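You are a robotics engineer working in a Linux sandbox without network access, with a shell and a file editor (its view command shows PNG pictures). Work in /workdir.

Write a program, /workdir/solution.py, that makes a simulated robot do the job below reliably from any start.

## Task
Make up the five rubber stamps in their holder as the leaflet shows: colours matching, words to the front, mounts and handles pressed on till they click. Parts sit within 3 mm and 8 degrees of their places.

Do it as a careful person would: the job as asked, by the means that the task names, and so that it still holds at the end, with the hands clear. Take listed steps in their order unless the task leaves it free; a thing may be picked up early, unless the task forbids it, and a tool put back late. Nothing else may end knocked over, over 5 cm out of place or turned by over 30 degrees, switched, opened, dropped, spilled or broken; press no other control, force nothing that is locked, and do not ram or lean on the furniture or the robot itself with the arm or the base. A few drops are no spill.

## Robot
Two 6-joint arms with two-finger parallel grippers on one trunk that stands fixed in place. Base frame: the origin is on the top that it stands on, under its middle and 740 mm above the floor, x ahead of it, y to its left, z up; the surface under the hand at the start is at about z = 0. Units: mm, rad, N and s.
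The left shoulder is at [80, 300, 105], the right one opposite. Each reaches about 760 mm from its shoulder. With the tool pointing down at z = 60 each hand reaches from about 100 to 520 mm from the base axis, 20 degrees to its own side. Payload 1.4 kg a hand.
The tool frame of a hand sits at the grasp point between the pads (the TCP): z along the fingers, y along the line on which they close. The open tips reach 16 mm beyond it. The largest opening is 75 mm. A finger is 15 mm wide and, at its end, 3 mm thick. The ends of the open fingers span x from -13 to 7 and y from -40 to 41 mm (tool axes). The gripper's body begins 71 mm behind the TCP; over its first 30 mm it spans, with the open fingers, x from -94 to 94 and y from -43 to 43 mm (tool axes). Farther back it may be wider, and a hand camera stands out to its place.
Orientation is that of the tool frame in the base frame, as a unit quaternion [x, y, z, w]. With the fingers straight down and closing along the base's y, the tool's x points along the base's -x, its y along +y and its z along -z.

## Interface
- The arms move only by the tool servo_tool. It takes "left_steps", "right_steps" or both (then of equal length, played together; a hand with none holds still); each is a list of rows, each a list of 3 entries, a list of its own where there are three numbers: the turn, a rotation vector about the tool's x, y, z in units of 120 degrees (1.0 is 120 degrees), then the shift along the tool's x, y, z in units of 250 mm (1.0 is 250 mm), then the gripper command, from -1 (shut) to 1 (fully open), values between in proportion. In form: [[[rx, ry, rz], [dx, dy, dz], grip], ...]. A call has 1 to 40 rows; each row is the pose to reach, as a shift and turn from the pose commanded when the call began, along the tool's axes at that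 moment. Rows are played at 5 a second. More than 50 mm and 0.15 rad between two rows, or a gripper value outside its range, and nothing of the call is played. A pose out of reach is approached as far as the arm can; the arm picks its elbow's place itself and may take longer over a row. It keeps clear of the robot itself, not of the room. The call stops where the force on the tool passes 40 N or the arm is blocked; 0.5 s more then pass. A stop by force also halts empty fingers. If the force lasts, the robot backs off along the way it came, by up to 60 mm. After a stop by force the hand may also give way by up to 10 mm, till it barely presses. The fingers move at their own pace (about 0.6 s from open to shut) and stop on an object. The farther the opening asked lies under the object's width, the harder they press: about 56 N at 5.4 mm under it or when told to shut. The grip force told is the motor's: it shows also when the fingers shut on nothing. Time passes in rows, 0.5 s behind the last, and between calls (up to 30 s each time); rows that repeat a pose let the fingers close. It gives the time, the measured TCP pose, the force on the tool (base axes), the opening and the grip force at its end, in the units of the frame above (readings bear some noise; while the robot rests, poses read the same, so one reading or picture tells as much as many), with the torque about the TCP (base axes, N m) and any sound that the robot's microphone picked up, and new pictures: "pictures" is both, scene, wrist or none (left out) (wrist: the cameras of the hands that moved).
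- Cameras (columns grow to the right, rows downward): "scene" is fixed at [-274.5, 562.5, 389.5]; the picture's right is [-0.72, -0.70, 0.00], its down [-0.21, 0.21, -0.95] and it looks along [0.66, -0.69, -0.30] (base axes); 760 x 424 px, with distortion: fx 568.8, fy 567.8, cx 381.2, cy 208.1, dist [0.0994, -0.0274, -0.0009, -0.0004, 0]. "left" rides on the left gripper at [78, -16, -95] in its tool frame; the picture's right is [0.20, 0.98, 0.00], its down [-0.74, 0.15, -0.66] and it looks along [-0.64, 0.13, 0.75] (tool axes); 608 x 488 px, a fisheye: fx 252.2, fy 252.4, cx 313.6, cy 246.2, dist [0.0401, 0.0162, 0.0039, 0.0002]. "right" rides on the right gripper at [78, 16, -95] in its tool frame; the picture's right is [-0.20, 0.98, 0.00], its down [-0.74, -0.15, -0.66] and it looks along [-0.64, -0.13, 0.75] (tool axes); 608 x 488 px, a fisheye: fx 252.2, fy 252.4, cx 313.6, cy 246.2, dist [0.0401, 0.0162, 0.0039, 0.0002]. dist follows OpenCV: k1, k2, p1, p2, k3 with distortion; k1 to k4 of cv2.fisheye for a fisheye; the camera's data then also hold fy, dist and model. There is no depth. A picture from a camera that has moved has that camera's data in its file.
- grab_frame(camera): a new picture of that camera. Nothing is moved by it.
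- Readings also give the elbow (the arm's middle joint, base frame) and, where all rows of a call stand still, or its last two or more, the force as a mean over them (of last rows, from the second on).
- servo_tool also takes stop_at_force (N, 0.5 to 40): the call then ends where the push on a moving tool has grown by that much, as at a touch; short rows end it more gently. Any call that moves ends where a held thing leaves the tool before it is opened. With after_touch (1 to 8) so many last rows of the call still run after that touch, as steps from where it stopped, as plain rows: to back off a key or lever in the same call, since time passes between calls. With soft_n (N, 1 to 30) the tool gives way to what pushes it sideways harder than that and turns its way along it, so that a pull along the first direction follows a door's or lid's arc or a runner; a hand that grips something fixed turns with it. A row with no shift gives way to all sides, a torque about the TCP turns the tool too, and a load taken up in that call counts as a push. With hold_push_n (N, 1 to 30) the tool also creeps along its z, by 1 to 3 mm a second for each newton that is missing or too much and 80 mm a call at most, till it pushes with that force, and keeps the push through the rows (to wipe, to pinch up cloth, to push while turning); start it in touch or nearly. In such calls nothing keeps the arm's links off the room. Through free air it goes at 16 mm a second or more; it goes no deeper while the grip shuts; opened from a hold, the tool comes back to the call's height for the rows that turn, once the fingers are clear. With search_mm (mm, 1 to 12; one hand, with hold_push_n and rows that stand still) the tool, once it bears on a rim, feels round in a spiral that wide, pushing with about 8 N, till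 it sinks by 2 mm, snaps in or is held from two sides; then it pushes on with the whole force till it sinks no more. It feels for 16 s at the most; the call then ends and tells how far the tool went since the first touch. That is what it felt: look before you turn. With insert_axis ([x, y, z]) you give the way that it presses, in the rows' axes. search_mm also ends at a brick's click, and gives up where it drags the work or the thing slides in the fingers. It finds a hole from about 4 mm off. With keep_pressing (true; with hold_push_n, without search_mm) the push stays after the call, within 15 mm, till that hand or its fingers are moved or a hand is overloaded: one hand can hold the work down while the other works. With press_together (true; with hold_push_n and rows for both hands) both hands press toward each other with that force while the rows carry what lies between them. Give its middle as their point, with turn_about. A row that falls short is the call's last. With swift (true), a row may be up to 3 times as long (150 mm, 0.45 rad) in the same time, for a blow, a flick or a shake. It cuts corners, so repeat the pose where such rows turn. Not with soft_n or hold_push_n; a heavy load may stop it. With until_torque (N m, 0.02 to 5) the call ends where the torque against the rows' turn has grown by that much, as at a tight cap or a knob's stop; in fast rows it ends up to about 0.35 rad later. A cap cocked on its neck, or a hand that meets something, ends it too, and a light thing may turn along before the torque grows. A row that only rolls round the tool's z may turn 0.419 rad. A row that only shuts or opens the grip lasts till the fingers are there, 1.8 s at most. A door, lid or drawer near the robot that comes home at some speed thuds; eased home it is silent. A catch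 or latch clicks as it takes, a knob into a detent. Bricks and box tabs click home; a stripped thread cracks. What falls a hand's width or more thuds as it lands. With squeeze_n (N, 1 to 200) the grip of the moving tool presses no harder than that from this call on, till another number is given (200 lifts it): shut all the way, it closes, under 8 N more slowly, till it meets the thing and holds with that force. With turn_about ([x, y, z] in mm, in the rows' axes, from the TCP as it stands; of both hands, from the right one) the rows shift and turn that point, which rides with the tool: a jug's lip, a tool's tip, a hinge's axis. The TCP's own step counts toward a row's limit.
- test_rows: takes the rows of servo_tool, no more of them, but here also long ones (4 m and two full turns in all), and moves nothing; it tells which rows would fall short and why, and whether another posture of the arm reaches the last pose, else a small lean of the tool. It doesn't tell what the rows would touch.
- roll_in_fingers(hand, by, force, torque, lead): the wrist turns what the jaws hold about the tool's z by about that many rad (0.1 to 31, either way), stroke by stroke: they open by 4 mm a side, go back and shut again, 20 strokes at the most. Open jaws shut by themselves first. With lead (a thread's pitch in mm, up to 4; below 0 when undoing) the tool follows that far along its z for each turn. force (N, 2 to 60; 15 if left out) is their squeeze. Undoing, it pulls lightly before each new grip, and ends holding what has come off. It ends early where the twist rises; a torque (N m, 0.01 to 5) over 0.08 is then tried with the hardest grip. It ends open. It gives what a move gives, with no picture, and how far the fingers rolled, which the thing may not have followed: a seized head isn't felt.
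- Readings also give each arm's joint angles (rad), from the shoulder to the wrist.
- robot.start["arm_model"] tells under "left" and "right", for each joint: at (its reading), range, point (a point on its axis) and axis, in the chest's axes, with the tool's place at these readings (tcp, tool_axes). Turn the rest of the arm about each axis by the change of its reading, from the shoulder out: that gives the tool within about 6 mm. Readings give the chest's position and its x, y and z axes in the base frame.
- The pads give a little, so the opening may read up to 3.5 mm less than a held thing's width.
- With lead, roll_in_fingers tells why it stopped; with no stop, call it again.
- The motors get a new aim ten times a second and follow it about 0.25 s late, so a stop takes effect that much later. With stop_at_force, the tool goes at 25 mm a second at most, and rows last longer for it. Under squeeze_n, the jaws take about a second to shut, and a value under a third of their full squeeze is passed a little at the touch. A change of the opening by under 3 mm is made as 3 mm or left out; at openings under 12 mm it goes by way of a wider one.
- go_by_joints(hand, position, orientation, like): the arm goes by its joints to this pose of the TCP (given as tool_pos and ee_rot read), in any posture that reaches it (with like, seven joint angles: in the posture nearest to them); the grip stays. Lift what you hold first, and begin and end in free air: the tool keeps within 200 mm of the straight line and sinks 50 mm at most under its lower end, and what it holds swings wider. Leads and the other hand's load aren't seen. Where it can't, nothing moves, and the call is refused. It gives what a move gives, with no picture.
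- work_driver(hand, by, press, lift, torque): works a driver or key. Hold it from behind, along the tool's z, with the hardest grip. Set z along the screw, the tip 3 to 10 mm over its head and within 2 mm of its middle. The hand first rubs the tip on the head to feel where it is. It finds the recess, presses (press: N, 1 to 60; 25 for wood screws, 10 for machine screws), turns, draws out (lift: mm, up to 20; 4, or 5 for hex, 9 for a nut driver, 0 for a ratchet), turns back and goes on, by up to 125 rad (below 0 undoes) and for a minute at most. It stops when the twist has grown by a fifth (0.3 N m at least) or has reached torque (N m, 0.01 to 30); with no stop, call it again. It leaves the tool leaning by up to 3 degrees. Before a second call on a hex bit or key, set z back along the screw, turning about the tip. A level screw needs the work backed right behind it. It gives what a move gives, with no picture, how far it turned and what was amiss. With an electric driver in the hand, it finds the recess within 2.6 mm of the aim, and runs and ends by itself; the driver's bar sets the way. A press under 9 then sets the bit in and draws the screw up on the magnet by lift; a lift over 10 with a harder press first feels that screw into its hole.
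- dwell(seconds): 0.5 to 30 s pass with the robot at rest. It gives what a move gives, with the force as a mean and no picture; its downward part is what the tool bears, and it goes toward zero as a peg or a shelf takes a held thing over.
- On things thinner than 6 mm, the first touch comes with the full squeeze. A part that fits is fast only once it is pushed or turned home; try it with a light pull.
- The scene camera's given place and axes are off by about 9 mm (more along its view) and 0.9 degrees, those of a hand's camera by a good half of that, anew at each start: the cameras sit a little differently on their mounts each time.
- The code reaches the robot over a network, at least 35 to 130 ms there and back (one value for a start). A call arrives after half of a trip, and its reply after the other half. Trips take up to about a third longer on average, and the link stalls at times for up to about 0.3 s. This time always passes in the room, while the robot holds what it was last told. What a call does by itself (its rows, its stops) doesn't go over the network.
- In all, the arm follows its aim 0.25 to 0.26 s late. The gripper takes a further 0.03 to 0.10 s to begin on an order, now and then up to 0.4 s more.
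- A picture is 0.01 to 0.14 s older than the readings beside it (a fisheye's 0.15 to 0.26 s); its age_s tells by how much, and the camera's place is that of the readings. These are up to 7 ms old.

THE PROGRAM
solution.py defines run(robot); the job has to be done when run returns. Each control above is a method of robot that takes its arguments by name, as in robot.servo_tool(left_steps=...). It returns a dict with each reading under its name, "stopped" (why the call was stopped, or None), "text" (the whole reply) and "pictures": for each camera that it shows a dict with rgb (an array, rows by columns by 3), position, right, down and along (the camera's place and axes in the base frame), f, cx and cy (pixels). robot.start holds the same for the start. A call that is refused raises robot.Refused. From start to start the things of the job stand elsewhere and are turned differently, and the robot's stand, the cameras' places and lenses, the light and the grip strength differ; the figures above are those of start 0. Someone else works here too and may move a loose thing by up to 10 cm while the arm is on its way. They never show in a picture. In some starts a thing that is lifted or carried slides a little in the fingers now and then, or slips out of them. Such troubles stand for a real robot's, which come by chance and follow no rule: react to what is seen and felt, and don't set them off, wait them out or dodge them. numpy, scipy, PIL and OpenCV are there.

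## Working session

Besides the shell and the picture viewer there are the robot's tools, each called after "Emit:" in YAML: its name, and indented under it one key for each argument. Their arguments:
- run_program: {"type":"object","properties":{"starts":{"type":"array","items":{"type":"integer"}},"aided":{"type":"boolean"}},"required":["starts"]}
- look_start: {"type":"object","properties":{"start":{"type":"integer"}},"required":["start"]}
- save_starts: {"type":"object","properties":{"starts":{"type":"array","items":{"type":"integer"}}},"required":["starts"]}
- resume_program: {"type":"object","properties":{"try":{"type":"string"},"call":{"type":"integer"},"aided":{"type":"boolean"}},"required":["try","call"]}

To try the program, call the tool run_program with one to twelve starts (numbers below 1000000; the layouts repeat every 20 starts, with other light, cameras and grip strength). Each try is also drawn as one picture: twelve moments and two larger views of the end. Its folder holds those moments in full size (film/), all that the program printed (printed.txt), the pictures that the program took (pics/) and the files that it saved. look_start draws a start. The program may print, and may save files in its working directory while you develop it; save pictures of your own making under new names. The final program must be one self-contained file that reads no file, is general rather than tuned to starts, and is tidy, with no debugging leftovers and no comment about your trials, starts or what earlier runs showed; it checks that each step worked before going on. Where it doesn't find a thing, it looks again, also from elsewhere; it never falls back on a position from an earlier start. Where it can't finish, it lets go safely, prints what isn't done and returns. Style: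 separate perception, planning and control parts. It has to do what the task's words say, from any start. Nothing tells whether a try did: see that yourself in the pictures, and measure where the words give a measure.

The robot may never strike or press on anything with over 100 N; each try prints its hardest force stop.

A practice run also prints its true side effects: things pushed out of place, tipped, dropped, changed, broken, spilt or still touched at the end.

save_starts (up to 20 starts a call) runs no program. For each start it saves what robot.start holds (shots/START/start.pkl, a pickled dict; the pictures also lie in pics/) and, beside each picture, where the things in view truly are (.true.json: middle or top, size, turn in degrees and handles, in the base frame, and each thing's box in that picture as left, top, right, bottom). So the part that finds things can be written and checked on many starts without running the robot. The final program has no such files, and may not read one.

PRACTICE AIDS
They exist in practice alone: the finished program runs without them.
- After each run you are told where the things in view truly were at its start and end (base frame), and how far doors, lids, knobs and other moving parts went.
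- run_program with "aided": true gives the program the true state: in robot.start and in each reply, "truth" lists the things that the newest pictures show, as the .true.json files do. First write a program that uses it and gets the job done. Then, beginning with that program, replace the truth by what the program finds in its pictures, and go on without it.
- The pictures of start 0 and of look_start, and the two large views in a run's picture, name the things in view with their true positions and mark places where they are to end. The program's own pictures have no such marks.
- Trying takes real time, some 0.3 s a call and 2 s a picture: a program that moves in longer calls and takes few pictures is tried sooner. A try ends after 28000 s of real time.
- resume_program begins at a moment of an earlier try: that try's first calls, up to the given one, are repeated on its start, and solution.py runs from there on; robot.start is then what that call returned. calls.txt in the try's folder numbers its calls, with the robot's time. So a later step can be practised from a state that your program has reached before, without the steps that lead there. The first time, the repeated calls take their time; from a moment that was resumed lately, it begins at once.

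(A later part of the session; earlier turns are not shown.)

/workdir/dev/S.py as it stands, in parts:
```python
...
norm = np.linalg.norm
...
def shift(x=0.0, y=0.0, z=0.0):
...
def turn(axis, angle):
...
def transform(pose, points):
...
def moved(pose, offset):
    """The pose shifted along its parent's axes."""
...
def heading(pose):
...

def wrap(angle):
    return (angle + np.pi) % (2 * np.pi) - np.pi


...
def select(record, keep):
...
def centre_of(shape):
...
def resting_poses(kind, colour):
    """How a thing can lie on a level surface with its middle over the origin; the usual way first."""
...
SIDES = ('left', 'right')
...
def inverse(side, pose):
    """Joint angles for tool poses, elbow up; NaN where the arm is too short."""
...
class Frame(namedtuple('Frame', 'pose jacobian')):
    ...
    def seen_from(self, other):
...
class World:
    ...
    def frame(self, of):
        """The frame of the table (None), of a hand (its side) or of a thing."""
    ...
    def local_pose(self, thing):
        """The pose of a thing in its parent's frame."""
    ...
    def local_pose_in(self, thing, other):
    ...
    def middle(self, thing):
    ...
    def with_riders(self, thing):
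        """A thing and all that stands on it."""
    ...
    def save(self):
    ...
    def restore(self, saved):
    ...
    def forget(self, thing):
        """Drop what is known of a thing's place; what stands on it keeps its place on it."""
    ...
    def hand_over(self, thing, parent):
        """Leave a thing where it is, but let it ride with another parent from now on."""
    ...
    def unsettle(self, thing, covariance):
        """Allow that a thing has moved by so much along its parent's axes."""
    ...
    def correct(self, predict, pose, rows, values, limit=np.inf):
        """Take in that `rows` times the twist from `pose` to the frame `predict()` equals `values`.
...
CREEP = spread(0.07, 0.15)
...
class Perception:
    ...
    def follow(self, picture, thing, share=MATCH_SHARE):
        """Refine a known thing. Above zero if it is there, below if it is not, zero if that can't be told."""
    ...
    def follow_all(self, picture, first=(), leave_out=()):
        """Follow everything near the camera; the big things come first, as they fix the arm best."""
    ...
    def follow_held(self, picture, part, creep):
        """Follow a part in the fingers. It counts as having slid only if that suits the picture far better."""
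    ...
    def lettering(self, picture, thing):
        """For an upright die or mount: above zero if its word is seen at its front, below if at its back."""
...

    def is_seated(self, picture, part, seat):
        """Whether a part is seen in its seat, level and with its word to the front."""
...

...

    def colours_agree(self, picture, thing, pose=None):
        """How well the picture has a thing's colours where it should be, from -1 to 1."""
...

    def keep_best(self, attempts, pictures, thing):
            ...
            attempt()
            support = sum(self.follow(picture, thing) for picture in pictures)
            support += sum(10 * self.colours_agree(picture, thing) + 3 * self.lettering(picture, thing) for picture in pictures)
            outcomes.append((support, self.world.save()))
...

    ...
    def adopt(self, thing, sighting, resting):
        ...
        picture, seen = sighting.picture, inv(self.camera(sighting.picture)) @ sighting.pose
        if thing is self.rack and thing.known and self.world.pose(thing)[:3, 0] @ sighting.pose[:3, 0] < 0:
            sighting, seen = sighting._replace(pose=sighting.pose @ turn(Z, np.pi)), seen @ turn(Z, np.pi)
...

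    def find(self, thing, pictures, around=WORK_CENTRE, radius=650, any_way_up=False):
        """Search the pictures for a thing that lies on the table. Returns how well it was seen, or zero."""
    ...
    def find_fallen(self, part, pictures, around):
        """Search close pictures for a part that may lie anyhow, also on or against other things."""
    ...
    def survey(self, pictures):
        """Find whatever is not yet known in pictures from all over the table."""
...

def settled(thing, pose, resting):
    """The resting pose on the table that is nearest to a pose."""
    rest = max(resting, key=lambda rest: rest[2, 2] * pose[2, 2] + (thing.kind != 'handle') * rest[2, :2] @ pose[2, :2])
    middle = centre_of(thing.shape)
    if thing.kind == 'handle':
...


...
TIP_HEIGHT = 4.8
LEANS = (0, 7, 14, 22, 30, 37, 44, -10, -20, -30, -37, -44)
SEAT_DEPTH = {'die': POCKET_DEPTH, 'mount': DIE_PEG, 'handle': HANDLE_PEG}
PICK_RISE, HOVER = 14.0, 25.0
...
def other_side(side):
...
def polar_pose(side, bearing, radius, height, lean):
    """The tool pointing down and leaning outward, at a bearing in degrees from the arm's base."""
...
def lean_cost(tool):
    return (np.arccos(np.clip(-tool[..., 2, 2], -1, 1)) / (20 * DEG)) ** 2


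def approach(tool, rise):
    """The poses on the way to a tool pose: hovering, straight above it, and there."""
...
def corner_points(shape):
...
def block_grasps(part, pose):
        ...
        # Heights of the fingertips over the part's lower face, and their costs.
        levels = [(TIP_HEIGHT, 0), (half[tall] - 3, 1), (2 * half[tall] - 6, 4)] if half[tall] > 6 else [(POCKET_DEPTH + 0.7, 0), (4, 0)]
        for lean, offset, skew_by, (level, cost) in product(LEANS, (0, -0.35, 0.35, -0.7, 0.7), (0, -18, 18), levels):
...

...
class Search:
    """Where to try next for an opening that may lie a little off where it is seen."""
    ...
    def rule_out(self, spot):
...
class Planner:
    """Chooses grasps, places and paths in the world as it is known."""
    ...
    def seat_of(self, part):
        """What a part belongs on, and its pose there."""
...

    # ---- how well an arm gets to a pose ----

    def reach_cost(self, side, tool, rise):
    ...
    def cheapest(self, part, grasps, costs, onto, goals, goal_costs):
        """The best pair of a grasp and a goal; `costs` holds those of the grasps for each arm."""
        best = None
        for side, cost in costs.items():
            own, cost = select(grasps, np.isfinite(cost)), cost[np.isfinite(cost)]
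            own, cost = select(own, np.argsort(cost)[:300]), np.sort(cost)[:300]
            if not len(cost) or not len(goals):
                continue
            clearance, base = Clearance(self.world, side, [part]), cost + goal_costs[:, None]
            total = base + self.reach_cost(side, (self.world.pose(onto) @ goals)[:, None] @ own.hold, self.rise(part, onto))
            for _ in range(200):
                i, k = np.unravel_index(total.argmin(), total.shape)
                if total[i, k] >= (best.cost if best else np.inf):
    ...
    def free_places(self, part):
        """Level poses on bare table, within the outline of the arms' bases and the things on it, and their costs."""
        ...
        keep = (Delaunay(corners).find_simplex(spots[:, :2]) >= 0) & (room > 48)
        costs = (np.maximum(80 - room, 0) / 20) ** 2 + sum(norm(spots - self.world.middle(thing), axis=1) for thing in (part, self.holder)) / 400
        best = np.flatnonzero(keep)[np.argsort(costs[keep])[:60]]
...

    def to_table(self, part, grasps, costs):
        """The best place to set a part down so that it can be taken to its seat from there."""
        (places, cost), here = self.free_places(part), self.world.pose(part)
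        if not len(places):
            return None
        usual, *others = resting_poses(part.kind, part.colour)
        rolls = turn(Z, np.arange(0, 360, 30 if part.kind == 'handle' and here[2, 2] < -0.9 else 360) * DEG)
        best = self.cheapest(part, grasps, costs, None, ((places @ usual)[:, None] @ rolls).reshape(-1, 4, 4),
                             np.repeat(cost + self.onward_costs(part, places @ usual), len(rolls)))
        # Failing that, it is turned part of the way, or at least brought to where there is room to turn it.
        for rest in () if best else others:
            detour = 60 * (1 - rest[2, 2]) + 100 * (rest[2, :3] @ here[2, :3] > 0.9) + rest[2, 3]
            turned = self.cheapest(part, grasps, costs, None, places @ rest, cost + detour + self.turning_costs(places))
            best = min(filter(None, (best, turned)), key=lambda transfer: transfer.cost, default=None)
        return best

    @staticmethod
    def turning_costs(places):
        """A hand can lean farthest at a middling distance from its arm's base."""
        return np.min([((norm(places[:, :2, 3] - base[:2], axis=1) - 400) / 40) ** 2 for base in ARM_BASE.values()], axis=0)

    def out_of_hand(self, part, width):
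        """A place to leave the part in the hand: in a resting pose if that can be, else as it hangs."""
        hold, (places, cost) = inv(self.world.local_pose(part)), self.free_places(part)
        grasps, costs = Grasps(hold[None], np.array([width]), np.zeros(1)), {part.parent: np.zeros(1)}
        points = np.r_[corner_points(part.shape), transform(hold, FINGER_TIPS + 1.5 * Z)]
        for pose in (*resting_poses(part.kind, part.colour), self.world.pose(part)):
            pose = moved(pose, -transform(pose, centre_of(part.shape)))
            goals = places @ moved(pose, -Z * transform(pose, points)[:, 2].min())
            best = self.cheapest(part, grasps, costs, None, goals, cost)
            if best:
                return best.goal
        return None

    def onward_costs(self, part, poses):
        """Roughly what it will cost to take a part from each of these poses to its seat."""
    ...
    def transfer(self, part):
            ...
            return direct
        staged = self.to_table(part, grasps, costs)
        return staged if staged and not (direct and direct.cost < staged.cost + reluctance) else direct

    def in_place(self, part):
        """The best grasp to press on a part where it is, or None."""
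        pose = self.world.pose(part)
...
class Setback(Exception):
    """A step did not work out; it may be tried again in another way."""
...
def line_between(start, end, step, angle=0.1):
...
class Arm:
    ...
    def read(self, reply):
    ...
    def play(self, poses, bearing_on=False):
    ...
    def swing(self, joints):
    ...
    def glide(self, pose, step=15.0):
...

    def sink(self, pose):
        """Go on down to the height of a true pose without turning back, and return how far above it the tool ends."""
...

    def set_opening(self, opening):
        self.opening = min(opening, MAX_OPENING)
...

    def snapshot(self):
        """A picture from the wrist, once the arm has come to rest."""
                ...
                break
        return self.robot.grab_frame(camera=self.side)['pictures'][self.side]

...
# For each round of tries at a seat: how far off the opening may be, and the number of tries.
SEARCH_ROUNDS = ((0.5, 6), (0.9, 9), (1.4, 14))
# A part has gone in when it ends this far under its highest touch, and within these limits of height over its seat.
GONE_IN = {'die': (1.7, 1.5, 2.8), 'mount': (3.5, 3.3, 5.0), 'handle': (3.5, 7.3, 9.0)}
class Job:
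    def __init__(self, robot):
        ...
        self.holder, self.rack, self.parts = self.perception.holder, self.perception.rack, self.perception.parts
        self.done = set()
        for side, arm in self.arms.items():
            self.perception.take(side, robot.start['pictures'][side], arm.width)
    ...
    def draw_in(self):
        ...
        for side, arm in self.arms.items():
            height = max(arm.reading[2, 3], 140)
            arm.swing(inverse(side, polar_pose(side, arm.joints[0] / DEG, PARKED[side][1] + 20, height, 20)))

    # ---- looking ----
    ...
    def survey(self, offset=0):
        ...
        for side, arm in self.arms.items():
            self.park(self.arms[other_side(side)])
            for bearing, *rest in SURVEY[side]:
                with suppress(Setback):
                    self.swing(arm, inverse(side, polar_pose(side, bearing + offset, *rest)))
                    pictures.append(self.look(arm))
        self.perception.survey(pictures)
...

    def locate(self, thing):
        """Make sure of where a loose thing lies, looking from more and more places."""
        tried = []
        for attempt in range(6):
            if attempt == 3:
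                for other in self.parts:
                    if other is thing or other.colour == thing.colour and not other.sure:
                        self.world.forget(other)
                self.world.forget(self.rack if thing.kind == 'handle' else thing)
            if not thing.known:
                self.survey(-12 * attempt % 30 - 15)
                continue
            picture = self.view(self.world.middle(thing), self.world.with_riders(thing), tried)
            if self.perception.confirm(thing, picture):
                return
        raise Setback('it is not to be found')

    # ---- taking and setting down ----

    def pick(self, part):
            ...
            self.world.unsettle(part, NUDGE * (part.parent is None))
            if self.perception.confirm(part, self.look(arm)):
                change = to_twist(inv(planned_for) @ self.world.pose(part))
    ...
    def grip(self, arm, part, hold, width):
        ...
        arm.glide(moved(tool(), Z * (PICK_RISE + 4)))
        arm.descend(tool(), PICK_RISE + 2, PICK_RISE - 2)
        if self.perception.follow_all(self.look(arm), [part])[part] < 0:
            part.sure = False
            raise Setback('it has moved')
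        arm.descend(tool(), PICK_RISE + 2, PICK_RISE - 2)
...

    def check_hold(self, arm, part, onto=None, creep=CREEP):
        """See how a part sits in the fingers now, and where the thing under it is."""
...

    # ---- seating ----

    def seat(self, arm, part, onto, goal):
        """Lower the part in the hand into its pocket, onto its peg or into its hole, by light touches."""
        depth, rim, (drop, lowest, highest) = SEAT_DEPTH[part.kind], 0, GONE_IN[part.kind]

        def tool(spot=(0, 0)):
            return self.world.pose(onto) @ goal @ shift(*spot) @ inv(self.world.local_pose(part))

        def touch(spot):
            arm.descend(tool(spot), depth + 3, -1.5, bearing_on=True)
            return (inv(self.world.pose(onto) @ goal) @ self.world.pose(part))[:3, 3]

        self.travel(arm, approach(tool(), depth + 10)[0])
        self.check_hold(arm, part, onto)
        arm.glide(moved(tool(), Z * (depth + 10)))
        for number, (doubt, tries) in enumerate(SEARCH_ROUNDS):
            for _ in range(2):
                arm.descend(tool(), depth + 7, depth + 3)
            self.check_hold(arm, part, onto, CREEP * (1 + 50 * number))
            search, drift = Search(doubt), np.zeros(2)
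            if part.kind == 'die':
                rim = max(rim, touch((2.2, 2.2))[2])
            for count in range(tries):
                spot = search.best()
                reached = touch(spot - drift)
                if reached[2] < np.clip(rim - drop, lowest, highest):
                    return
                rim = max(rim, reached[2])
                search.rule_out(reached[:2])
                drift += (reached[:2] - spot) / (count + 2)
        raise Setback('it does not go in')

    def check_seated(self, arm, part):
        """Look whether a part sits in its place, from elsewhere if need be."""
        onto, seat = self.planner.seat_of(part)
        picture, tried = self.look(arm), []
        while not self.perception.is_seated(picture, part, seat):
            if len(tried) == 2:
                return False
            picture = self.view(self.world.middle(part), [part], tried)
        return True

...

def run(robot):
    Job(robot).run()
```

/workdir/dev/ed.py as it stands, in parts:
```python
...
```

```bash
cd /workdir; cat > dev/t63.py <<'E'
import re,sys,glob,numpy as np
rows=[]
for f in sorted(sum((glob.glob('/workdir/runs/%s*/log.txt'%a) for a in sys.argv[1:]),[])):
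    cur=None
    for l in open(f):
        if l.startswith('=='): w=l.split();cur=dict(run=f.split('start')[1].split('/')[0],c=w[1],kind=w[2],z=[],F=[],ph=0,hold=None);rows.append(cur)
        elif l.startswith('  grip '): cur['side']=l.split()[1][0];cur['lean']=int(re.search(r'lean (\d+)',l)[1])
        elif l.startswith('    before') and not cur['z']: cur['inh']=np.fromstring(l.split('inhand [')[1].split(']')[0],sep=' ')
        elif re.match(r' +\d+ \[',l) and not cur['ph']: cur['z'].append(float(l.split('[')[1].split()[2]));cur['F'].append(float(l.split('[')[2].split(']')[0].split()[2]))
        elif l.startswith('  seated'): cur['ph']=1
R=sorted([r for r in rows if r['kind']=='die' and len(r['z'])>1],key=lambda r:r['inh'][2])
for r in R: print(r['run'],r['side'],r['lean'],r['inh'][2],'n',len(r['z']),'first',r['z'][0],'max',max(r['z']),'min',min(r['z']),'d %.1f'%(max(r['z'])-min(r['z'])),r['ph'])
E
python dev/t63.py 023
```

```text
5 l 14 -0.4 n 2 first 4.6 max 4.6 min 0.4 d 4.2 1
16 r 0 -0.3 n 2 first 3.8 max 3.8 min -0.5 d 4.3 1
10 r 0 0.2 n 5 first 0.3 max 2.7 min -0.0 d 2.7 1
3 r 7 0.2 n 2 first 5.0 max 5.0 min 0.4 d 4.6 1
17 r 0 0.3 n 3 first 3.5 max 3.5 min 0.1 d 3.4 1
10 r 7 0.4 n 2 first -0.2 max -0.1 min -0.2 d 0.1 1
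5 r 0 0.4 n 2 first 3.7 max 3.7 min 0.3 d 3.4 1
15 r 0 0.5 n 2 first 2.6 max 2.6 min 0.2 d 2.4 1
15 l 14 0.6 n 4 first 4.6 max 4.6 min 1.3 d 3.3 1
15 r 0 0.6 n 2 first 3.7 max 3.7 min 1.1 d 2.6 1
16 r 0 0.6 n 2 first 3.5 max 3.5 min 0.3 d 3.2 1
3 l 0 0.6 n 2 first 5.2 max 5.2 min 1.5 d 3.7 1
3 r 0 0.6 n 2 first 3.7 max 3.7 min 0.6 d 3.1 1
10 r 0 0.8 n 3 first 3.1 max 3.1 min 0.6 d 2.5 1
12 r 0 0.9 n 2 first 3.8 max 3.8 min 0.2 d 3.6 1
12 r 0 1.0 n 2 first 0.4 max 0.4 min 0.4 d 0.0 1
16 r 0 1.0 n 2 first 5.0 max 5.0 min 0.8 d 4.2 1
10 l 7 1.2 n 2 first 5.1 max 5.1 min 1.5 d 3.6 1
16 r 0 1.2 n 2 first 3.6 max 3.6 min 0.9 d 2.7 1
17 r 0 1.2 n 2 first 3.4 max 3.4 min 0.8 d 2.6 1
3 r 0 1.2 n 4 first 3.7 max 3.7 min 1.1 d 2.6 1
5 r 0 1.2 n 2 first 3.6 max 3.6 min 1.1 d 2.5 1
10 r 0 1.3 n 4 first 1.1 max 2.2 min 1.0 d 1.2 1
12 r 0 1.6 n 3 first 2.8 max 2.9 min 1.0 d 1.9 1
12 r 0 1.6 n 2 first 3.5 max 3.5 min 0.7 d 2.8 1
16 r 0 1.6 n 2 first 3.6 max 3.6 min 1.5 d 2.1 1
12 l 0 1.7 n 9 first 3.5 max 3.8 min 1.7 d 2.1 1
3 l 14 1.8 n 4 first 1.9 max 4.4 min 1.9 d 2.5 1
5 r 0 1.8 n 3 first 3.6 max 3.6 min 1.4 d 2.2 1
5 l 22 1.9 n 33 first 3.4 max 4.7 min -14.9 d 19.6 0
15 r 10 2.0 n 2 first 4.7 max 4.7 min 2.2 d 2.5 1
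15 r 10 2.0 n 2 first 1.9 max 1.9 min 1.3 d 0.6 1
3 l 0 2.1 n 33 first 3.0 max 3.8 min -16.4 d 20.2 0
17 r 10 2.2 n 14 first 2.4 max 3.6 min 1.7 d 1.9 1
3 r 0 2.7 n 33 first 3.7 max 3.8 min -16.0 d 19.8 0
5 r 0 2.7 n 2 first 4.0 max 4.0 min 2.2 d 1.8 1
12 r 0 3.2 n 33 first 3.3 max 3.9 min -16.2 d 20.1 0
```

```bash
cd /workdir; python - <<'E'
import glob,numpy as np
np.set_printoptions(precision=1,suppress=True,linewidth=220)
R={}
for f in glob.glob('runs/02[23]*/log.txt'):
    for l in open(f):
        if l.startswith('=='): k=l.split()[2]
        elif l.startswith('  seated'): R.setdefault(k,[]).append(np.fromstring(l.split('[')[1].split(']')[0],sep=' '))
        elif l.startswith('  check True'): R.setdefault(k+' chk',[]).append(np.fromstring(l.split('[')[1].split(']')[0],sep=' '))
for k,v in R.items():
    v=np.array(v);print(k,len(v),'xy',np.sort(np.hypot(v[:,0],v[:,1]))[-5:],'z',np.sort(v[:,2])[[0,1,-3,-2,-1]],'tilt',np.sort(np.hypot(v[:,3],v[:,4]))[-4:],'yaw',np.sort(abs(v[:,5]))[-4:])
E
cat src/e_vision.py | sed -n 1,264p | grep -n "def \|^class " ; cat dev/tplan.py
```

```text
die 33 xy [1.1 1.1 1.1 1.3 1.6] z [-0.5 -0.1  2.2  2.2  2.2] tilt [0.5 0.5 0.5 0.8] yaw [0.3 0.3 0.3 0.4]
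die chk 33 xy [0.6 0.6 0.6 0.6 0.6] z [-0.1 -0.1 -0.   0.1  0.1] tilt [0.3 0.3 0.3 0.3] yaw [0.6 0.7 0.9 2.3]
mount 30 xy [1.  1.1 1.2 1.3 1.6] z [-0.2  0.   1.6  1.6  1.8] tilt [0.3 0.4 0.4 0.5] yaw [0.4 0.4 0.4 0.5]
mount chk 30 xy [0.6 0.6 0.6 0.6 0.7] z [-0.1 -0.1  0.1  0.2  0.2] tilt [0.3 0.3 0.4 0.4] yaw [0.5 0.5 0.7 1.2]
handle 29 xy [0.9 0.9 0.9 1.1 1.7] z [-0.1  0.2  2.   2.   6.9] tilt [0.6 0.6 0.8 1.3] yaw [0.3 0.3 0.3 0.4]
handle chk 28 xy [0.4 0.4 0.4 0.5 0.7] z [0.  0.  0.1 0.1 0.2] tilt [0.7 0.9 0.9 1.4] yaw [165. 165. 165. 165.]
14:class Picture:
17:    def __init__(self, data):
29:    def project(self, points):
36:    def ray(self, pixels):
42:    def mask_fingers(self, mount, opening):
58:    def relate_to_table(self, camera, boxes):
77:    def claim(self, shape, pose):
88:    def softened(self, width):
92:def sample(image, pixels, interpolation=cv2.INTER_LINEAR):
102:def evidence_table():
115:def evidence(colours, materials):
121:def colour_areas(picture, patches, poses, mask):
130:def colour_score(picture, patches, poses, mask):
136:def likeness(colours, thing):
143:def visible_edges(picture, shape, pose, blockers):
159:def find_steps(picture, pixels, span, normal, plain, reach):
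178:def whiten(system, weight, line, bias):
186:def fit_edges(picture, shape, pose, prior, blockers, reaches=(5, 3, 2, 2)):
214:def search_pose(picture, shape, pose, covariance, blockers, mask, samples=250):
240:def word_side(picture, thing, pose):
253:def leaflet_score(picture, poses, per_bar):
from common import *
LF={0:(614,-197,-91),1:(545,76,-45),5:(622,-136,-90),7:(638,-237,-90),9:(566,-216,-89),12:(488,113,-43),13:(466,70,-45),15:(496,94,-44),16:(561,-22,-47),17:(637,-233,-90),18:(539,-3,-45),19:(507,105,-46),6:(505,-175,-90),2:(510,100,-45)}
PARK={'left':(5,170,195,22),'right':(-30,200,195,22)}
def truth_world(s):
    w=new_world(s);tr=truth(s);T={t.name:t for t in w.things};c=spread(1,1)
    x,y,a=LF.get(s%20,(620,-200,-90));w.put(T['leaflet'],None,shift(x,y)@turn(Z,a*DEG)@shift(0,-96.5),c)
    for t in w.things:
        if t.name in tr: w.put(t,None,tr[t.name],c)
        elif t.kind=='handle':
            if tr.get('lying',[0])[0]==t.colour: w.put(t,None,shift(*tr['lying'][1][:2])@turn(Z,tr['lying'][2]*DEG)@resting_poses('handle',t.colour)[0],c)
            else: w.put(t,None,tr['rack']@shift(62*(('red','yellow','white','blue','green').index(t.colour)-2),0,6),c)
    for h in SIDES: w.joints[h]=inverse(h,polar_pose(h,*PARK[h]))
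    return w,T
def lean(M): return np.degrees(np.arccos(-M[2,2]))
def sim(s):
    w,T=truth_world(s);pl=Planner(w);out=[];t0=time.time();c=spread(1,1);nroute=0
    for t in w.things[3:]:
        o=t.kind[0]+t.colour[0]+':'
        if not t.known or not pl.seat_of(t)[0].known: out.append(o+'?');continue
        for k in range(3):
            v=pl.viewpoint(transform(w.pose(t),centre_of(t.shape)),[t],[])
            if v is None: o+='NOVIEW '
            tf=pl.transfer(t)
            if tf is None: o+='NOPLAN';break
            h=tf.side;g=other_side(h);w.joints[g]=inverse(g,polar_pose(g,*PARK[g]));P=w.pose(t)@tf.hold
            q=w.joints_for(h,approach(P,PICK_RISE)[0]);r=pl.route(h,q,75)
            if r is None: o+='NOROUTE1 '
            w.joints[h]=q;w.put(t,h,inv(tf.hold),c);G=w.pose(tf.onto)@tf.goal@tf.hold
            q=w.joints_for(h,approach(G,pl.rise(t,tf.onto))[0]);r2=pl.route(h,q,tf.width)
            if r2 is None: o+='NOROUTE2 '
            w.joints[h]=q;w.put(t,tf.onto,tf.goal,c);o+='%s%.0f'%(h[0].upper(),tf.cost)+('(%.0f/%.0f)'%(lean(P),lean(G)) if max(lean(P),lean(G))>15 else '')
            nroute+=len(r if r is not None else [])+len(r2 if r2 is not None else [])
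            if tf.onto is not None: break
        if not o.endswith(':R0'): out.append(o)
    print(s,'%.0fs'%(time.time()-t0),nroute,*out,flush=True)
if __name__=='__main__':
    for s in map(int,sys.argv[1:]): sim(s)
```

```bash
cd /workdir/dev; cp -r ../src /tmp/src_ctx_$(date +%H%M); python - <<'E'
from ed import *
# ---------------- geometry
edit('a_geometry',('''def wrap(angle):
    return (angle + np.pi) % (2 * np.pi) - np.pi
''','''def tilt(pose):
    """The angle between the z axes of a pose and of its parent."""
    return np.arccos(np.clip(pose[..., 2, 2], -1, 1))
'''))
# ---------------- planning
edit('g_planning',
("    return (np.arccos(np.clip(-tool[..., 2, 2], -1, 1)) / (20 * DEG)) ** 2","    return (tilt(tool @ DOWN) / (20 * DEG)) ** 2"),
("LEANS = (0, 7, 14, 22, 30, 37, 44, -10, -20, -30, -37, -44)\n","LEANS, MAX_LEAN = (0, 7, 14, 22, 30, 37, 44, -10, -20, -30, -37, -44), 54 * DEG\n"),
("[(POCKET_DEPTH + 0.7, 0), (4, 0)]","[(POCKET_DEPTH + 0.7, 0), (4, 0), (POCKET_DEPTH + 2.3, 30)]"),
('''    # ---- how well an arm gets to a pose ----
''','''    def is_at_seat(self, part):
        onto, seat = self.seat_of(part)
        return onto.known and part.known and sits_in(part, self.world.local_pose_in(part, onto), seat)

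    # ---- how well an arm gets to a pose ----
'''),
('''        for side, cost in costs.items():
            own, cost = select(grasps, np.isfinite(cost)), cost[np.isfinite(cost)]
            own, cost = select(own, np.argsort(cost)[:300]), np.sort(cost)[:300]
            if not len(cost) or not len(goals):
                continue
''','''        for side, cost in costs.items() if len(goals) else ():
            ok = np.isfinite(cost) & (tilt(self.world.pose(onto) @ goals[0] @ grasps.hold @ DOWN) < MAX_LEAN)
            if onto is None:
                ok &= transform(goals[0] @ grasps.hold, FINGER_TIPS)[..., 2].min(1) > 3
            if not ok.any():
                continue
            own, cost = select(select(grasps, ok), np.argsort(cost[ok])[:300]), np.sort(cost[ok])[:300]
'''),
("            for _ in range(200):\n","            for _ in range(min(30 * len(cost), 200)):\n"),
)
between('g_planning','    def to_table(self','    def onward_costs(','''    def to_table(self, part, grasps, costs):
        """The best place to set a part down so that it can be taken to its seat from there."""
        places, cost = self.free_places(part)
        goals = places @ resting_poses(part.kind, part.colour)[0]
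        return self.cheapest(part, grasps, costs, None, goals, cost + self.onward_costs(part, goals))

    def tip_over(self, part, grasps, costs):
        """The best way to stand a part on an edge, as near to its usual way up as the hand can lean, to drop back from there."""
        (places, place_costs), best = self.free_places(part), None
        # A hand can lean farthest at a middling distance from its arm's base.
        place_costs += np.min([((norm(places[:, :2, 3] - base[:2], axis=1) - 380) / 80) ** 2 for base in ARM_BASE.values()], axis=0)
        poses = (turn(Y, -np.array(LEANS) * DEG) @ DOWN)[:, None] @ inv(grasps.hold)
        poses = moved(poses, -transform(poses, centre_of(part.shape)[None])[..., 0, :])
        poses = moved(poses, -Z * transform(poses, corner_points(part.shape))[..., 2:].min(-2))
        left_over = np.abs(tilt(poses) - tilt(resting_poses(part.kind, part.colour)[0])) / DEG
        left_over[transform(poses @ grasps.hold, FINGER_TIPS)[..., 2].min(-1) < 3.5] = np.inf
        options = [(total[k], side, pose[k], k) for side, cost in costs.items()
                   for pose, total in zip(poses, cost + 20 + np.maximum(left_over, 30)) for k in np.argsort(total)[:4]]
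        for total, side, pose, k in sorted(options, key=lambda option: option[0]):
            if total + place_costs.min(initial=np.inf) >= (best.cost if best else np.inf):
                break
            found = self.cheapest(part, select(grasps, [k]), {side: np.array([total])}, None, places @ pose, place_costs)
            best = min(filter(None, (best, found)), key=lambda transfer: transfer.cost, default=None)
        return best

    def out_of_hand(self, part, width):
        """A pose to leave the part in the hand in, or None."""
        grasps = Grasps(inv(self.world.local_pose(part))[None], np.array([width]), np.zeros(1))
        transfer = self.to_table(part, grasps, {part.parent: np.zeros(1)}) or self.tip_over(part, grasps, {part.parent: np.zeros(1)})
        return transfer and transfer.goal

''')
edit('g_planning',('''        staged = self.to_table(part, grasps, costs)
        return staged if staged and not (direct and direct.cost < staged.cost + reluctance) else direct
''','''        staged = self.to_table(part, grasps, costs)
        if direct and not (staged and staged.cost + reluctance < direct.cost):
            return direct
        return staged or self.tip_over(part, grasps, costs)
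'''))
# ---------------- perception
between('f_perception','def settled(thing','    middle = centre_of(thing.shape)','''def sits_in(part, pose, seat, height=2.5):
    """Whether a pose of a part is that of its seat, or at most so far over it."""
    offset = inv(seat) @ pose
    return (norm(offset[:2, 3]) < 2.7 and -2.5 < offset[2, 3] < height and tilt(offset) < 4.5 * DEG
            and (part.kind == 'handle' or abs(heading(offset)) < 6 * DEG))


def settled(thing, pose, resting):
    """The resting pose on the table that is nearest to a pose."""
    rest = min(resting, key=lambda rest: abs(tilt(rest) - tilt(pose)) if thing.kind == 'handle' else -rest[2, :3] @ pose[2, :3])
''')
between('f_perception','    def is_seated(self','    def colours_agree(','''    def is_holder_there(self, picture, part):
        """Follow the holder with what is in it; whether they are where a part in the hand is being taken."""
        self.world.unsettle(self.holder, NUDGE)
        seen = self.follow_all(picture, [self.holder], [part])
        return seen[self.holder] > 0 or sum(seen.get(thing, 0) for thing in self.world.with_riders(self.holder)) > 5

    def is_gone(self, picture, thing):
        """Whether neither the edges nor the colours of a thing are where they should be."""
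        return self.colours_agree(picture, thing) < -0.05 and self.follow(picture, thing, DIM_SHARE) < 0

    def has_entered(self, picture, part, onto, goal):
        """Whether the part in the hand is straight on its peg or in its hole. The arm is loaded, so nothing is learnt."""
        before = self.world.save()
        self.follow_all(picture, [self.holder], [part])
        entered = self.follow_held(picture, part, 25 * CREEP) >= 0 and sits_in(part, self.world.local_pose_in(part, onto), goal, 4.5)
        self.world.restore(before)
        return entered

    def is_seated(self, picture, part, seat):
        """Whether a part is seen in its seat, level and with its word to the front."""
        seen = self.follow_all(picture, [self.holder, part])
        if seen[part] <= 0 or not sits_in(part, self.world.local_pose(part), seat) or self.lettering(picture, part) < -0.2:
            return False
        level = seat @ turn(Z, heading(inv(seat) @ self.world.local_pose(part)))
        rows = np.diag([1 / 0.6, 1 / 0.6, 1 / 0.3, 2 / DEG, 2 / DEG, 0])
        return self.world.correct(lambda: self.world.frame(part).seen_from(self.world.frame(part.parent)), level, rows, np.zeros(6))

    def confirm(self, thing, pictures):
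        """Make sure of a loose thing in close pictures, searching round its last place if need be."""
        picture, around = pictures[-1], self.world.middle(thing)
        seen = self.follow_all(picture, [self.holder] if thing is self.holder else [self.holder, thing])
        if thing.sure and seen[thing] > 0 and self.lettering(picture, thing) > -0.2:
            return True
        if thing.parent is self.rack:
            if seen[thing] <= 0 and self.find(self.rack, [picture], self.world.middle(self.rack), 140):
                seen[thing] = self.follow(picture, thing)
            thing.sure = seen[thing] > 0
        else:
            thing.sure = False
        if not (thing.sure or thing.tumbled):
            thing.sure = self.find(thing, [picture], around, 160) > 0
        if not thing.sure and thing in self.parts and len(pictures) > 1:
            before = self.world.save()
            self.find_fallen(thing, pictures[-3:], around)
            self.find(thing, pictures[-3:], around, 160, any_way_up=True)
            if sum(self.follow(picture, thing) > 0 for picture in pictures[-3:]) < 2:
                self.world.restore(before)
            else:
                thing.sure, thing.tumbled = True, True
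        return thing.sure

''')
# ---------------- control
between('h_control','    def sink(self','    def set_opening(','''    def lower(self, depth):
        """Go on down without turning back."""
        poses = line_between(self.aim, moved(self.aim, -Z * depth), 1.0)
        self.play([*poses, poses[-1]], bearing_on=True)

    def come_down_to(self, pose, start):
        """Come straight down to a true pose, anew if the arm sags too far; returns how far above it the tool ends."""
        margin = 3.5
        for _ in range(3):
            self.descend(pose, start + 2, start - 2)
            self.descend(pose, start + 2, margin, bearing_on=True)
            for steps in range(4):
                self.rest()
                height = self.pose()[2, 3] - pose[2, 3]
                if height < 0.7 or steps == 3:
                    break
                self.lower(min(0.7 * height, 5))
            if height > -1:
                break
            margin -= height
        return height

''')
between('h_control','    def snapshot(self','        return self.robot.grab_frame','''    def rest(self):
        for _ in range(6):
            before = self.reading
            self.read(self.robot.dwell(seconds=0.5))
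            if norm(self.reading[:3, 3] - before[:3, 3]) < 0.28:
                return

    def snapshot(self):
        """A picture from the wrist, once the arm has come to rest."""
        self.rest()
''')
# ---------------- job
edit('i_job',
("SEARCH_ROUNDS = ((0.5, 6), (0.9, 9), (1.4, 14))\n","""SEARCH_ROUNDS = ((0.5, 4), (0.8, 6), (1.2, 9), (1.7, 14))
# How far a touch is aimed under the rim or the peg's tip, and how far under the seat a part is aimed at last.
TOUCH_DEPTH, SEATED_DEPTH = 6.5, 1.5
"""),
("        self.done = set()\n","        self.done, self.clicked, self.presses = set(), set(), Counter()\n"),
('''            height = max(arm.reading[2, 3], 140)
            arm.swing(inverse(side, polar_pose(side, arm.joints[0] / DEG, PARKED[side][1] + 20, height, 20)))
''','''            with suppress(Setback):
                arm.swing(inverse(side, polar_pose(side, arm.joints[0] / DEG, PARKED[side][1] + 20, max(arm.reading[2, 3], 140), 20)))
'''),
('''            self.park(self.arms[other_side(side)])
            for bearing, *rest in SURVEY[side]:
                with suppress(Setback):
''','''            for bearing, *rest in SURVEY[side]:
                with suppress(Setback):
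                    self.park(self.arms[other_side(side)])
'''))
between('i_job','    def locate(self','    # ---- taking and','''    def locate(self, thing):
        """Make sure of where a loose thing lies, looking from more and more places."""
        tried, pictures = [], []
        for attempt in range(8):
            if attempt == 4:
                for other in self.parts:
                    if other is thing or other.colour == thing.colour and not other.sure:
                        self.world.forget(other)
                self.world.forget(self.rack if thing.kind == 'handle' else thing)
            if not thing.known:
                self.survey(-12 * attempt % 30 - 15)
                tried, pictures = [], []
                continue
            pictures.append(self.view(self.world.middle(thing), self.world.with_riders(thing), tried))
            if self.perception.confirm(thing, pictures):
                return
        raise Setback('it is not to be found')

''')
edit('i_job',("self.perception.confirm(part, self.look(arm))","self.perception.confirm(part, [self.look(arm)])"),
('''        arm.descend(tool(), PICK_RISE + 2, PICK_RISE - 2)
        arm.descend(tool(), PICK_RISE + 2, 3, bearing_on=True)
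        if arm.sink(tool()) > 2.5:
''','''        if arm.come_down_to(tool(), PICK_RISE) > 2.2:
'''))
between('i_job','    def check_hold(self','    # ---- seating','''    def check_hold(self, arm, part, onto, creep=CREEP):
        """See how a part sits in the fingers now, and where the thing under it is."""
        picture = self.look(arm)
        if self.perception.follow_held(picture, part, creep) < 0:
            raise Setback('it sits askew in the fingers')
        if not self.perception.is_holder_there(picture, part) and onto is not None:
            self.holder.sure = False
            raise Setback('the holder is not where it was')
        if onto is not None and self.perception.lettering(picture, part) < -1:
            raise Setback('its word is at the back')
        if onto in self.done - self.clicked and self.perception.is_gone(picture, onto):
            self.done.remove(onto)
            self.lose(onto)
            raise Setback(f'the {onto.name} is not in its place')

    def set_down(self, arm, part, goal):
        """Put the part in the hand on the table."""
        def tool():
            return goal @ inv(self.world.local_pose(part))

        self.travel(arm, approach(tool(), PICK_RISE)[0])
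        with suppress(Setback):
            self.check_hold(arm, part, None)
        arm.glide(moved(tool(), Z * PICK_RISE))
        arm.descend(tool(), 10, 6)
        arm.descend(tool(), 10, -SEATED_DEPTH, bearing_on=True)
        usual = resting_poses(part.kind, part.colour)[0]
        part.tumbled = abs(tilt(goal) - tilt(usual)) > 3 * DEG
        part.sure = not part.tumbled
        pose = self.world.pose(part)
        self.let_go(arm, part, None, pose if part.tumbled else settled(part, pose, [usual]), PICK_RISE)

''')
between('i_job','    def seat(self','    def check_seated(','''    def seat(self, arm, part, onto, goal):
        """Lower the part in the hand into its pocket, onto its peg or into its hole, by light touches."""
        depth, rim, (drop, lowest, highest) = SEAT_DEPTH[part.kind], 0, GONE_IN[part.kind]

        def tool(spot=(0, 0)):
            return self.world.pose(onto) @ goal @ shift(*spot) @ inv(self.world.local_pose(part))

        def touch(spot):
            arm.descend(tool(spot), depth + 3, depth - TOUCH_DEPTH, bearing_on=True)
            return (inv(goal) @ self.world.local_pose_in(part, onto))[:3, 3]

        def has_entered():
            arm.lower(depth - TOUCH_DEPTH + SEATED_DEPTH)
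            return self.perception.has_entered(self.look(arm), part, onto, goal)

        self.travel(arm, approach(tool(), depth + 10)[0])
        self.check_hold(arm, part, onto)
        arm.glide(moved(tool(), Z * (depth + 10)))
        for number, (doubt, tries) in enumerate(SEARCH_ROUNDS):
            for _ in range(2):
                arm.descend(tool(), depth + 7, depth + 3)
            self.check_hold(arm, part, onto, CREEP * (50 if number else 1))
            search, drift = Search(doubt), np.zeros(2)
            if part.kind == 'die':
                rim = max(rim, touch((2.2, 2.2))[2])
            for count in range(tries):
                spot = search.best()
                reached = touch(spot - drift)
                if reached[2] < np.clip(rim - drop, lowest, highest):
                    if part.kind == 'die' or has_entered():
                        return
                    break
                rim = max(rim, reached[2])
                search.rule_out(reached[:2])
                drift += (reached[:2] - spot) / (count + 2)
            self.unsettle_die(part)
        raise Setback('it does not go in')

    def unsettle_die(self, part):
        """Whatever bears on a die may shift it within its pocket."""
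        if part.kind != 'die':
            self.world.unsettle(self.parts[COLOURS.index(part.colour)], POCKET_SHIFT)

''')
between('i_job','    def check_seated(','def run(robot)','''    def check_seated(self, picture, part):
        """Look whether a part sits in its place, from elsewhere if this picture does not show it."""
        seat, tried = self.planner.seat_of(part)[1], []
        while not self.perception.is_seated(picture, part, seat):
            if len(tried) == 2:
                return False
            picture = self.view(self.world.middle(part), [part], tried)
        return True

    def press_again(self, part):
        """Take a seated part anew from above and press it."""
        onto, seat = self.planner.seat_of(part)
        grasp = self.planner.in_place(part)
        if grasp is None:
            raise Setback('no hand can press it')
        arm = self.arms[grasp.side]
        self.travel(arm, approach(self.world.pose(part) @ grasp.hold, PICK_RISE)[0])
        self.perception.follow_all(self.look(arm), [self.holder])
        goal = seat @ turn(Z, heading(self.world.local_pose_in(part, onto)))
        arm.clicks = 0
        self.grip(arm, part, grasp.hold, grasp.width)
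        self.finish_part(arm, part, onto, goal)

    def finish_part(self, arm, part, onto, goal):
        """Press a seated part home, let go of it and check it."""
        if part.kind != 'die':
            with suppress(Setback):
                arm.press(self.world.middle(part))
            self.presses[part] += 1
            self.unsettle_die(part)
            if arm.clicks:
                self.clicked.add(part)
                self.done.add(part)
        self.let_go(arm, part, onto, goal, SEAT_DEPTH[part.kind] + 10)
        if self.check_seated(self.look(arm), part):
            if part.kind == 'die' or self.presses[part] > 2:
                self.done.add(part)
        elif part not in self.clicked:
            self.lose(part)
            raise Setback('it is not in its place')

    def advance(self, part):
        """Take the next step with a part."""
        for thing in (self.holder, part):
            if not thing.sure:
                self.locate(thing)
        if self.planner.is_at_seat(part):
            self.world.hand_over(part, self.planner.seat_of(part)[0])
            return self.done.add(part) if part.kind == 'die' else self.press_again(part)
        transfer = self.pick(part)
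        arm = self.arms[transfer.side]
        if transfer.onto is None:
            self.planner.stagings[part] += 1
            return self.set_down(arm, part, transfer.goal)
        arm.clicks = 0
        self.seat(arm, part, transfer.onto, transfer.goal)
        self.finish_part(arm, part, transfer.onto, transfer.goal)

    # ---- when something goes wrong ----

    def lose(self, part):
        """A part is somewhere under its last known place; it may lie any way up."""
        pose = moved(self.world.pose(part), Z * min(45 - self.world.middle(part)[2], 0))
        self.world.put(part, None, pose, TUMBLE)
        part.sure, part.tumbled = False, True

    def recover(self, arm, part):
        """Leave a hand empty, open and clear of things."""
        if part.parent == arm.side and arm.width > arm.least_width:
            with suppress(Setback):
                self.lift(arm, PICK_RISE)
            with suppress(Setback):
                if not self.holder.sure:
                    self.locate(self.holder)
            for _ in range(2):
                goal = self.planner.out_of_hand(part, arm.width) if part.parent == arm.side else None
                if goal is not None:
                    with suppress(Setback):
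                        self.set_down(arm, part, goal)
            part.sure = False
        if part.parent == arm.side:
            self.lose(part)
        arm.least_width = None
        if arm.opening < MAX_OPENING:
            arm.set_opening(max(arm.opening, arm.width + RELEASE_GAP))
            with suppress(Setback):
                self.lift(arm, PICK_RISE)
            arm.set_opening(MAX_OPENING)

    # ---- the whole job ----

    def is_due(self, part):
        return part not in self.done and self.planner.seat_of(part)[0] in (self.holder, *self.done)

    def install(self, part):
        setbacks = 0
        for _ in range(12):
            if not self.is_due(part) or setbacks == 4:
                return
            try:
                self.advance(part)
            except Setback as setback:
                print(f'{part.name}: {setback}')
                setbacks += 1
                for arm in self.arms.values():
                    with suppress(Setback):
                        self.recover(arm, part)

    def inspect(self):
        """Look over the finished stamps; returns the parts that are not made fast and seen in their places."""
        missing, picture = [part for part in self.parts if part not in (self.done if part.kind == 'die' else self.clicked)], None
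        for part in self.parts:
            if part.kind == 'handle' and part not in missing:
                with suppress(Setback):
                    picture = picture or self.view(self.world.middle(self.holder), self.world.with_riders(self.holder), [])
                    if self.check_seated(picture, part):
                        continue
                missing.append(part)
        return missing

    def run(self):
        self.draw_in()
        self.survey()
        for kinds in (*zip(KINDS), KINDS):
            for part in 2 * self.parts:
                if part.kind in kinds:
                    self.install(part)
        missing = self.inspect()
        for arm in self.arms.values():
            with suppress(Setback):
                self.park(arm)
        print('Not done: ' + ', '.join(part.name for part in missing) if missing else 'All five stamps are made up.')


''')
E
grep -n "wrap(" ../src/*.py *.py | head
```

```text
S.py:92:def wrap(angle):
t16.py:5:def err(M,T): return '(%.0f %.0f)'%(norm(M[:2,3]-T[:2,3]),wrap(heading(M)-heading(T))/DEG)
tsurvey.py:8:        if t.name in tr: d=norm(M[:2,3]-tr[t.name][:2,3]);a=wrap(heading(M)-heading(tr[t.name]))/DEG
tsurvey.py:12:        if t.kind=='rack':a=wrap(2*a*DEG)/2/DEG
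```

```bash
cd /workdir/dev; python - <<'E'
from ed import *
edit('g_planning',
("for thing in (part, self.holder)) / 400","for thing in (part, self.holder) if thing.known) / 400"),
('''        transfer = self.to_table(part, grasps, {part.parent: np.zeros(1)}) or self.tip_over(part, grasps, {part.parent: np.zeros(1)})
''','''        costs = {part.parent: np.zeros(1)}
        transfer = self.holder.known and self.to_table(part, grasps, costs) or self.tip_over(part, grasps, costs)
'''))
edit('f_perception',
("            support = sum(self.follow(picture, thing) for picture in pictures)\n","            support = sum(self.follow(picture, each) for each in self.world.with_riders(thing) for picture in pictures)\n"),
("        if thing is self.rack and thing.known and","        if thing not in self.parts and thing.known and"))
edit('i_job',("            except Setback as setback:\n                print","            except (Setback, ValueError) as setback:\n                print"),
("                    with suppress(Setback):\n                        self.recover(arm, part)","                    with suppress(Setback, ValueError):\n                        self.recover(arm, part)"))
edit('/workdir/dev/common.py',) if False else None
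E
cat common.py replay.py; cat build.py
```

```text
import sys;sys.path.insert(0,'/workdir/dev')
import pickle,json,glob,time,os
from S import *
import S
np.set_printoptions(precision=2,suppress=True,linewidth=200)
WORD=dict(received='blue',urgent='red',copy='green',paid='yellow',void='white')
def truth(start):
    d={}
    for f in glob.glob(f'/workdir/shots/{start%20}/pics/*.true.json'):
        for t in json.load(open(f))['things']: d[t['name']]=t
    out={}
    for n,t in d.items():
        w=n.split();c=t['centre'];M=shift(c[0],c[1],0)@turn(Z,t['yaw']*DEG)
        if w[-1]=='holder': out['holder']=M
        elif w[-1]=='die': out[w[0]+' die']=M
        elif w[-1]=='mount': out[WORD[w[0]]+' mount']=M
        elif w[-1]=='handle':
            if t['tilt']<10: out[w[0]+' handle']=M@shift(z=6)
            else: out['lying']=(w[0],np.array(c),t['yaw'])
    for k,c in enumerate(('red','yellow','white','blue','green')):
        if c+' handle' in out and ('rack' not in out or c=='white'): out['rack']=out[c+' handle']@shift(-(k-2)*62,0,-6)
    return out
def draw(pic,fits,scale=2,gain=True):
    im=pic.rgb[:380,:,::-1];im=np.clip(im*max(1,min(4,170/np.percentile(im,85))),0,255).astype(np.uint8)
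    im=cv2.resize(im,None,fx=scale,fy=scale,interpolation=cv2.INTER_CUBIC)
    for f in fits:
        e,px,n,off,res,c=f.detail
        for p,r,cc in zip(px+n*(off-res)[:,None],res,c):
            cv2.circle(im,tuple(np.int32(((p+.5)*scale-.5)*16)),14,(0,255,0) if abs(r)<.9 and cc>.02 else (255,0,255),-1,16,4)
    return im[::-1,::-1].copy()
def grid(ims,cols,out='/workdir/pics/m.png'):
    ims=list(ims)
    while len(ims)%cols: ims.append(ims[0]*0)
    cv2.imwrite(out,np.vstack([np.hstack(ims[i:i+cols]) for i in range(0,len(ims),cols)]))
def newthings():
    t=[Thing('holder','',holder_shape()),Thing('rack','',rack_shape())]
    for c in COLOURS: t+=[Thing('die',c,die_shape(c)),Thing('mount',c,mount_shape(c)),Thing('handle',c,HandleShape(c))]
    return t

def start_of(s): return pickle.load(open(f'/workdir/shots/{s%20}/start.pkl','rb'))
def read_joints(r,side): return inverse(side,make_pose(Rotation.from_quat(r[side+'_ee_rot']).as_matrix(),r[side+'_tool_pos']))
def new_world(s): st=start_of(s);return World(make_things(),{h:read_joints(st,h) for h in SIDES})
SHOW=np.array([(200,230,245),(255,80,0),(0,0,255),(0,170,0),(0,220,255),(255,255,255),(90,160,220),(30,70,130),(200,150,130),(120,70,60),(0,0,0)],np.uint8)
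def classes(pic):
    e=evidence(pic.colour[:380,:,None],np.arange(len(MATERIALS)));im=SHOW[e.argmax(-1)];im[e.max(-1)<0]=(255,0,255);im[pic.usable[:380]==0]=90
    return im[::-1,::-1].copy()
from common import *
def looks(run):
    f=open(f'/workdir/runs/{run}/looks.pkl','rb')
    while True:
        try: yield pickle.load(f)
        except EOFError: return
def get(run,ids):
    ids=set(ids);out={}
    for L in looks(run):
        if L['i'] in ids: out[L['i']]=L
        if len(out)==len(ids): break
    return out
def data_of(L):
    d=dict(L['data']);d['rgb']=cv2.imdecode(d['rgb'],1);return d
def restore(L,w=None):
    if w is None: w=World(make_things(),L['joints'])
    by={t.name:t for t in w.things}
    w.state=L['state'].copy();w.covariance=L['cov'].astype(float);w.joints=dict(L['joints'])
    for t,d in zip(w.things,L['things']):
        t.parent=by.get(d['parent'],d['parent']);t.anchor=d['anchor'];t.sure=d['sure'];t.tumbled=d['tumbled']
    P=Perception(w);P.finger_fits=dict(L['ff']);return w,P,by
def take(L,w=None):
    w,P,by=restore(L,w);return w,P,by,P.take(L['side'],data_of(L),L['width'])
def survey_pics(run):
    Ls=[]
    for L in looks(run):
        if L['tag']!='survey': break
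        Ls.append(L)
    w,P,by=restore(Ls[0]);pics=[P.take(L['side'],data_of(L),L['width']) for L in Ls]
    return w,P,by,pics
import glob,re,sys
HEAD='''
TAGS=[]
def TAG(t):
    if t not in TAGS: TAGS.append(t)
    return TAGS.index(t)
'''
def source():
    fs=sorted(glob.glob('/workdir/src/[a-z]_*.py'));s=[open(f).read() for f in fs]
    return s[0]+(HEAD if 'TAG(' in ''.join(s) else '')+''.join(s[1:])
open('/workdir/dev/S.py','w').write(source())
```

```bash
cd /workdir/dev; export OMP_NUM_THREADS=1; echo "def wrap(angle): return (angle + np.pi) % (2 * np.pi) - np.pi" >> common.py; python build.py; cat > t64.py <<'E'
from replay import *
for run in sys.argv[1:]:
    let=[];gone=[];bad=[]
    for L in looks(run):
        if not L['tag'].startswith('check_hold'): continue
        w,P,by,pic=take(L);part=by[L['part']]
        if part.parent not in SIDES: continue
        onto=Planner(w).seat_of(part)[0]
        if norm(w.middle(part)-transform(w.pose(onto),Planner(w).seat_of(part)[1][:3,3]))>90: continue
        h=P.follow_held(pic,part,CREEP);t=P.is_holder_there(pic,part)
        if h<=0 or not t: bad.append((L['i'],part.name,round(h),t))
        if part.kind!='handle': let.append((round(P.lettering(pic,part),1),L['i'],part.kind[0]+part.colour[0]))
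        if part.kind=='mount':
            a=P.colours_agree(pic,onto);g=P.is_gone(pic,onto);sv=w.save()
            gone.append((round(a,2),g,onto.colour[0]))
    print(run,'bad',bad,'\n  let',sorted(let)[:5],'\n  gone',sorted(gone)[:5],flush=True)
E
(python t64.py 023_start3 023_start5 023_start10 023_start12 > /tmp/a.txt 2>&1 &  python t64.py 023_start15 023_start16 023_start17 022_start0 022_start1 > /tmp/b.txt 2>&1; wait); cat /tmp/a.txt /tmp/b.txt
```

```text
023_start3 bad [] 
  let [(0.7, 60, 'mb'), (0.7, 61, 'mb'), (1.0, 43, 'dg'), (1.1, 30, 'dr'), (1.1, 37, 'dr')] 
  gone [(0.05, False, 'b'), (0.22, False, 'y'), (0.29, False, 'g'), (0.29, False, 'w'), (0.32, False, 'r')]
023_start5 bad [] 
  let [(-0.2, 39, 'dg'), (-0.0, 38, 'dg'), (0.5, 65, 'mr'), (0.5, 66, 'mr'), (1.1, 71, 'mg')] 
  gone [(0.17, False, 'w'), (0.21, False, 'w'), (0.26, False, 'w'), (0.27, False, 'y'), (0.28, False, 'b')]
023_start10 bad [] 
  let [(1.4, 67, 'mg'), (1.5, 34, 'dg'), (1.5, 56, 'mb'), (1.5, 68, 'mg'), (1.5, 73, 'my')] 
  gone [(-0.21, False, 'w'), (0.16, False, 'y'), (0.25, False, 'r'), (0.29, False, 'b'), (0.29, False, 'g')]
023_start12 bad [] 
  let [(0.8, 29, 'dg'), (0.9, 30, 'dg'), (1.3, 72, 'mg'), (1.4, 57, 'mb'), (1.4, 58, 'mb')] 
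  gone [(0.25, False, 'r'), (0.26, False, 'b'), (0.34, False, 'y'), (0.35, False, 'g'), (0.38, False, 'w')]
023_start15 bad [] 
  let [(0.9, 22, 'dr'), (1.0, 23, 'dr'), (1.2, 29, 'dg'), (1.2, 70, 'mg'), (1.3, 28, 'dg')] 
  gone [(0.2, False, 'y'), (0.24, False, 'w'), (0.25, False, 'r'), (0.29, False, 'g'), (0.35, False, 'b')]
023_start16 bad [] 
  let [(0.3, 58, 'mr'), (0.3, 59, 'mr'), (0.4, 23, 'dr'), (0.5, 22, 'dr'), (0.9, 49, 'mb')] 
  gone [(-0.09, False, 'b'), (0.17, False, 'r'), (0.23, False, 'w'), (0.29, False, 'g'), (0.33, False, 'y')]
023_start17 bad [] 
  let [(1.0, 23, 'dr'), (1.0, 24, 'dr'), (1.2, 32, 'dg'), (1.2, 33, 'dg'), (1.4, 17, 'db')] 
  gone []
Traceback (most recent call last):
  File "/workdir/dev/t64.py", line 4, in <module>
    for L in looks(run):
             ~~~~~^^^^^
  File "/workdir/dev/replay.py", line 3, in looks
    f=open(f'/workdir/runs/{run}/looks.pkl','rb')
FileNotFoundError: [Errno 2] No such file or directory: '/workdir/runs/022_start0/looks.pkl'
```

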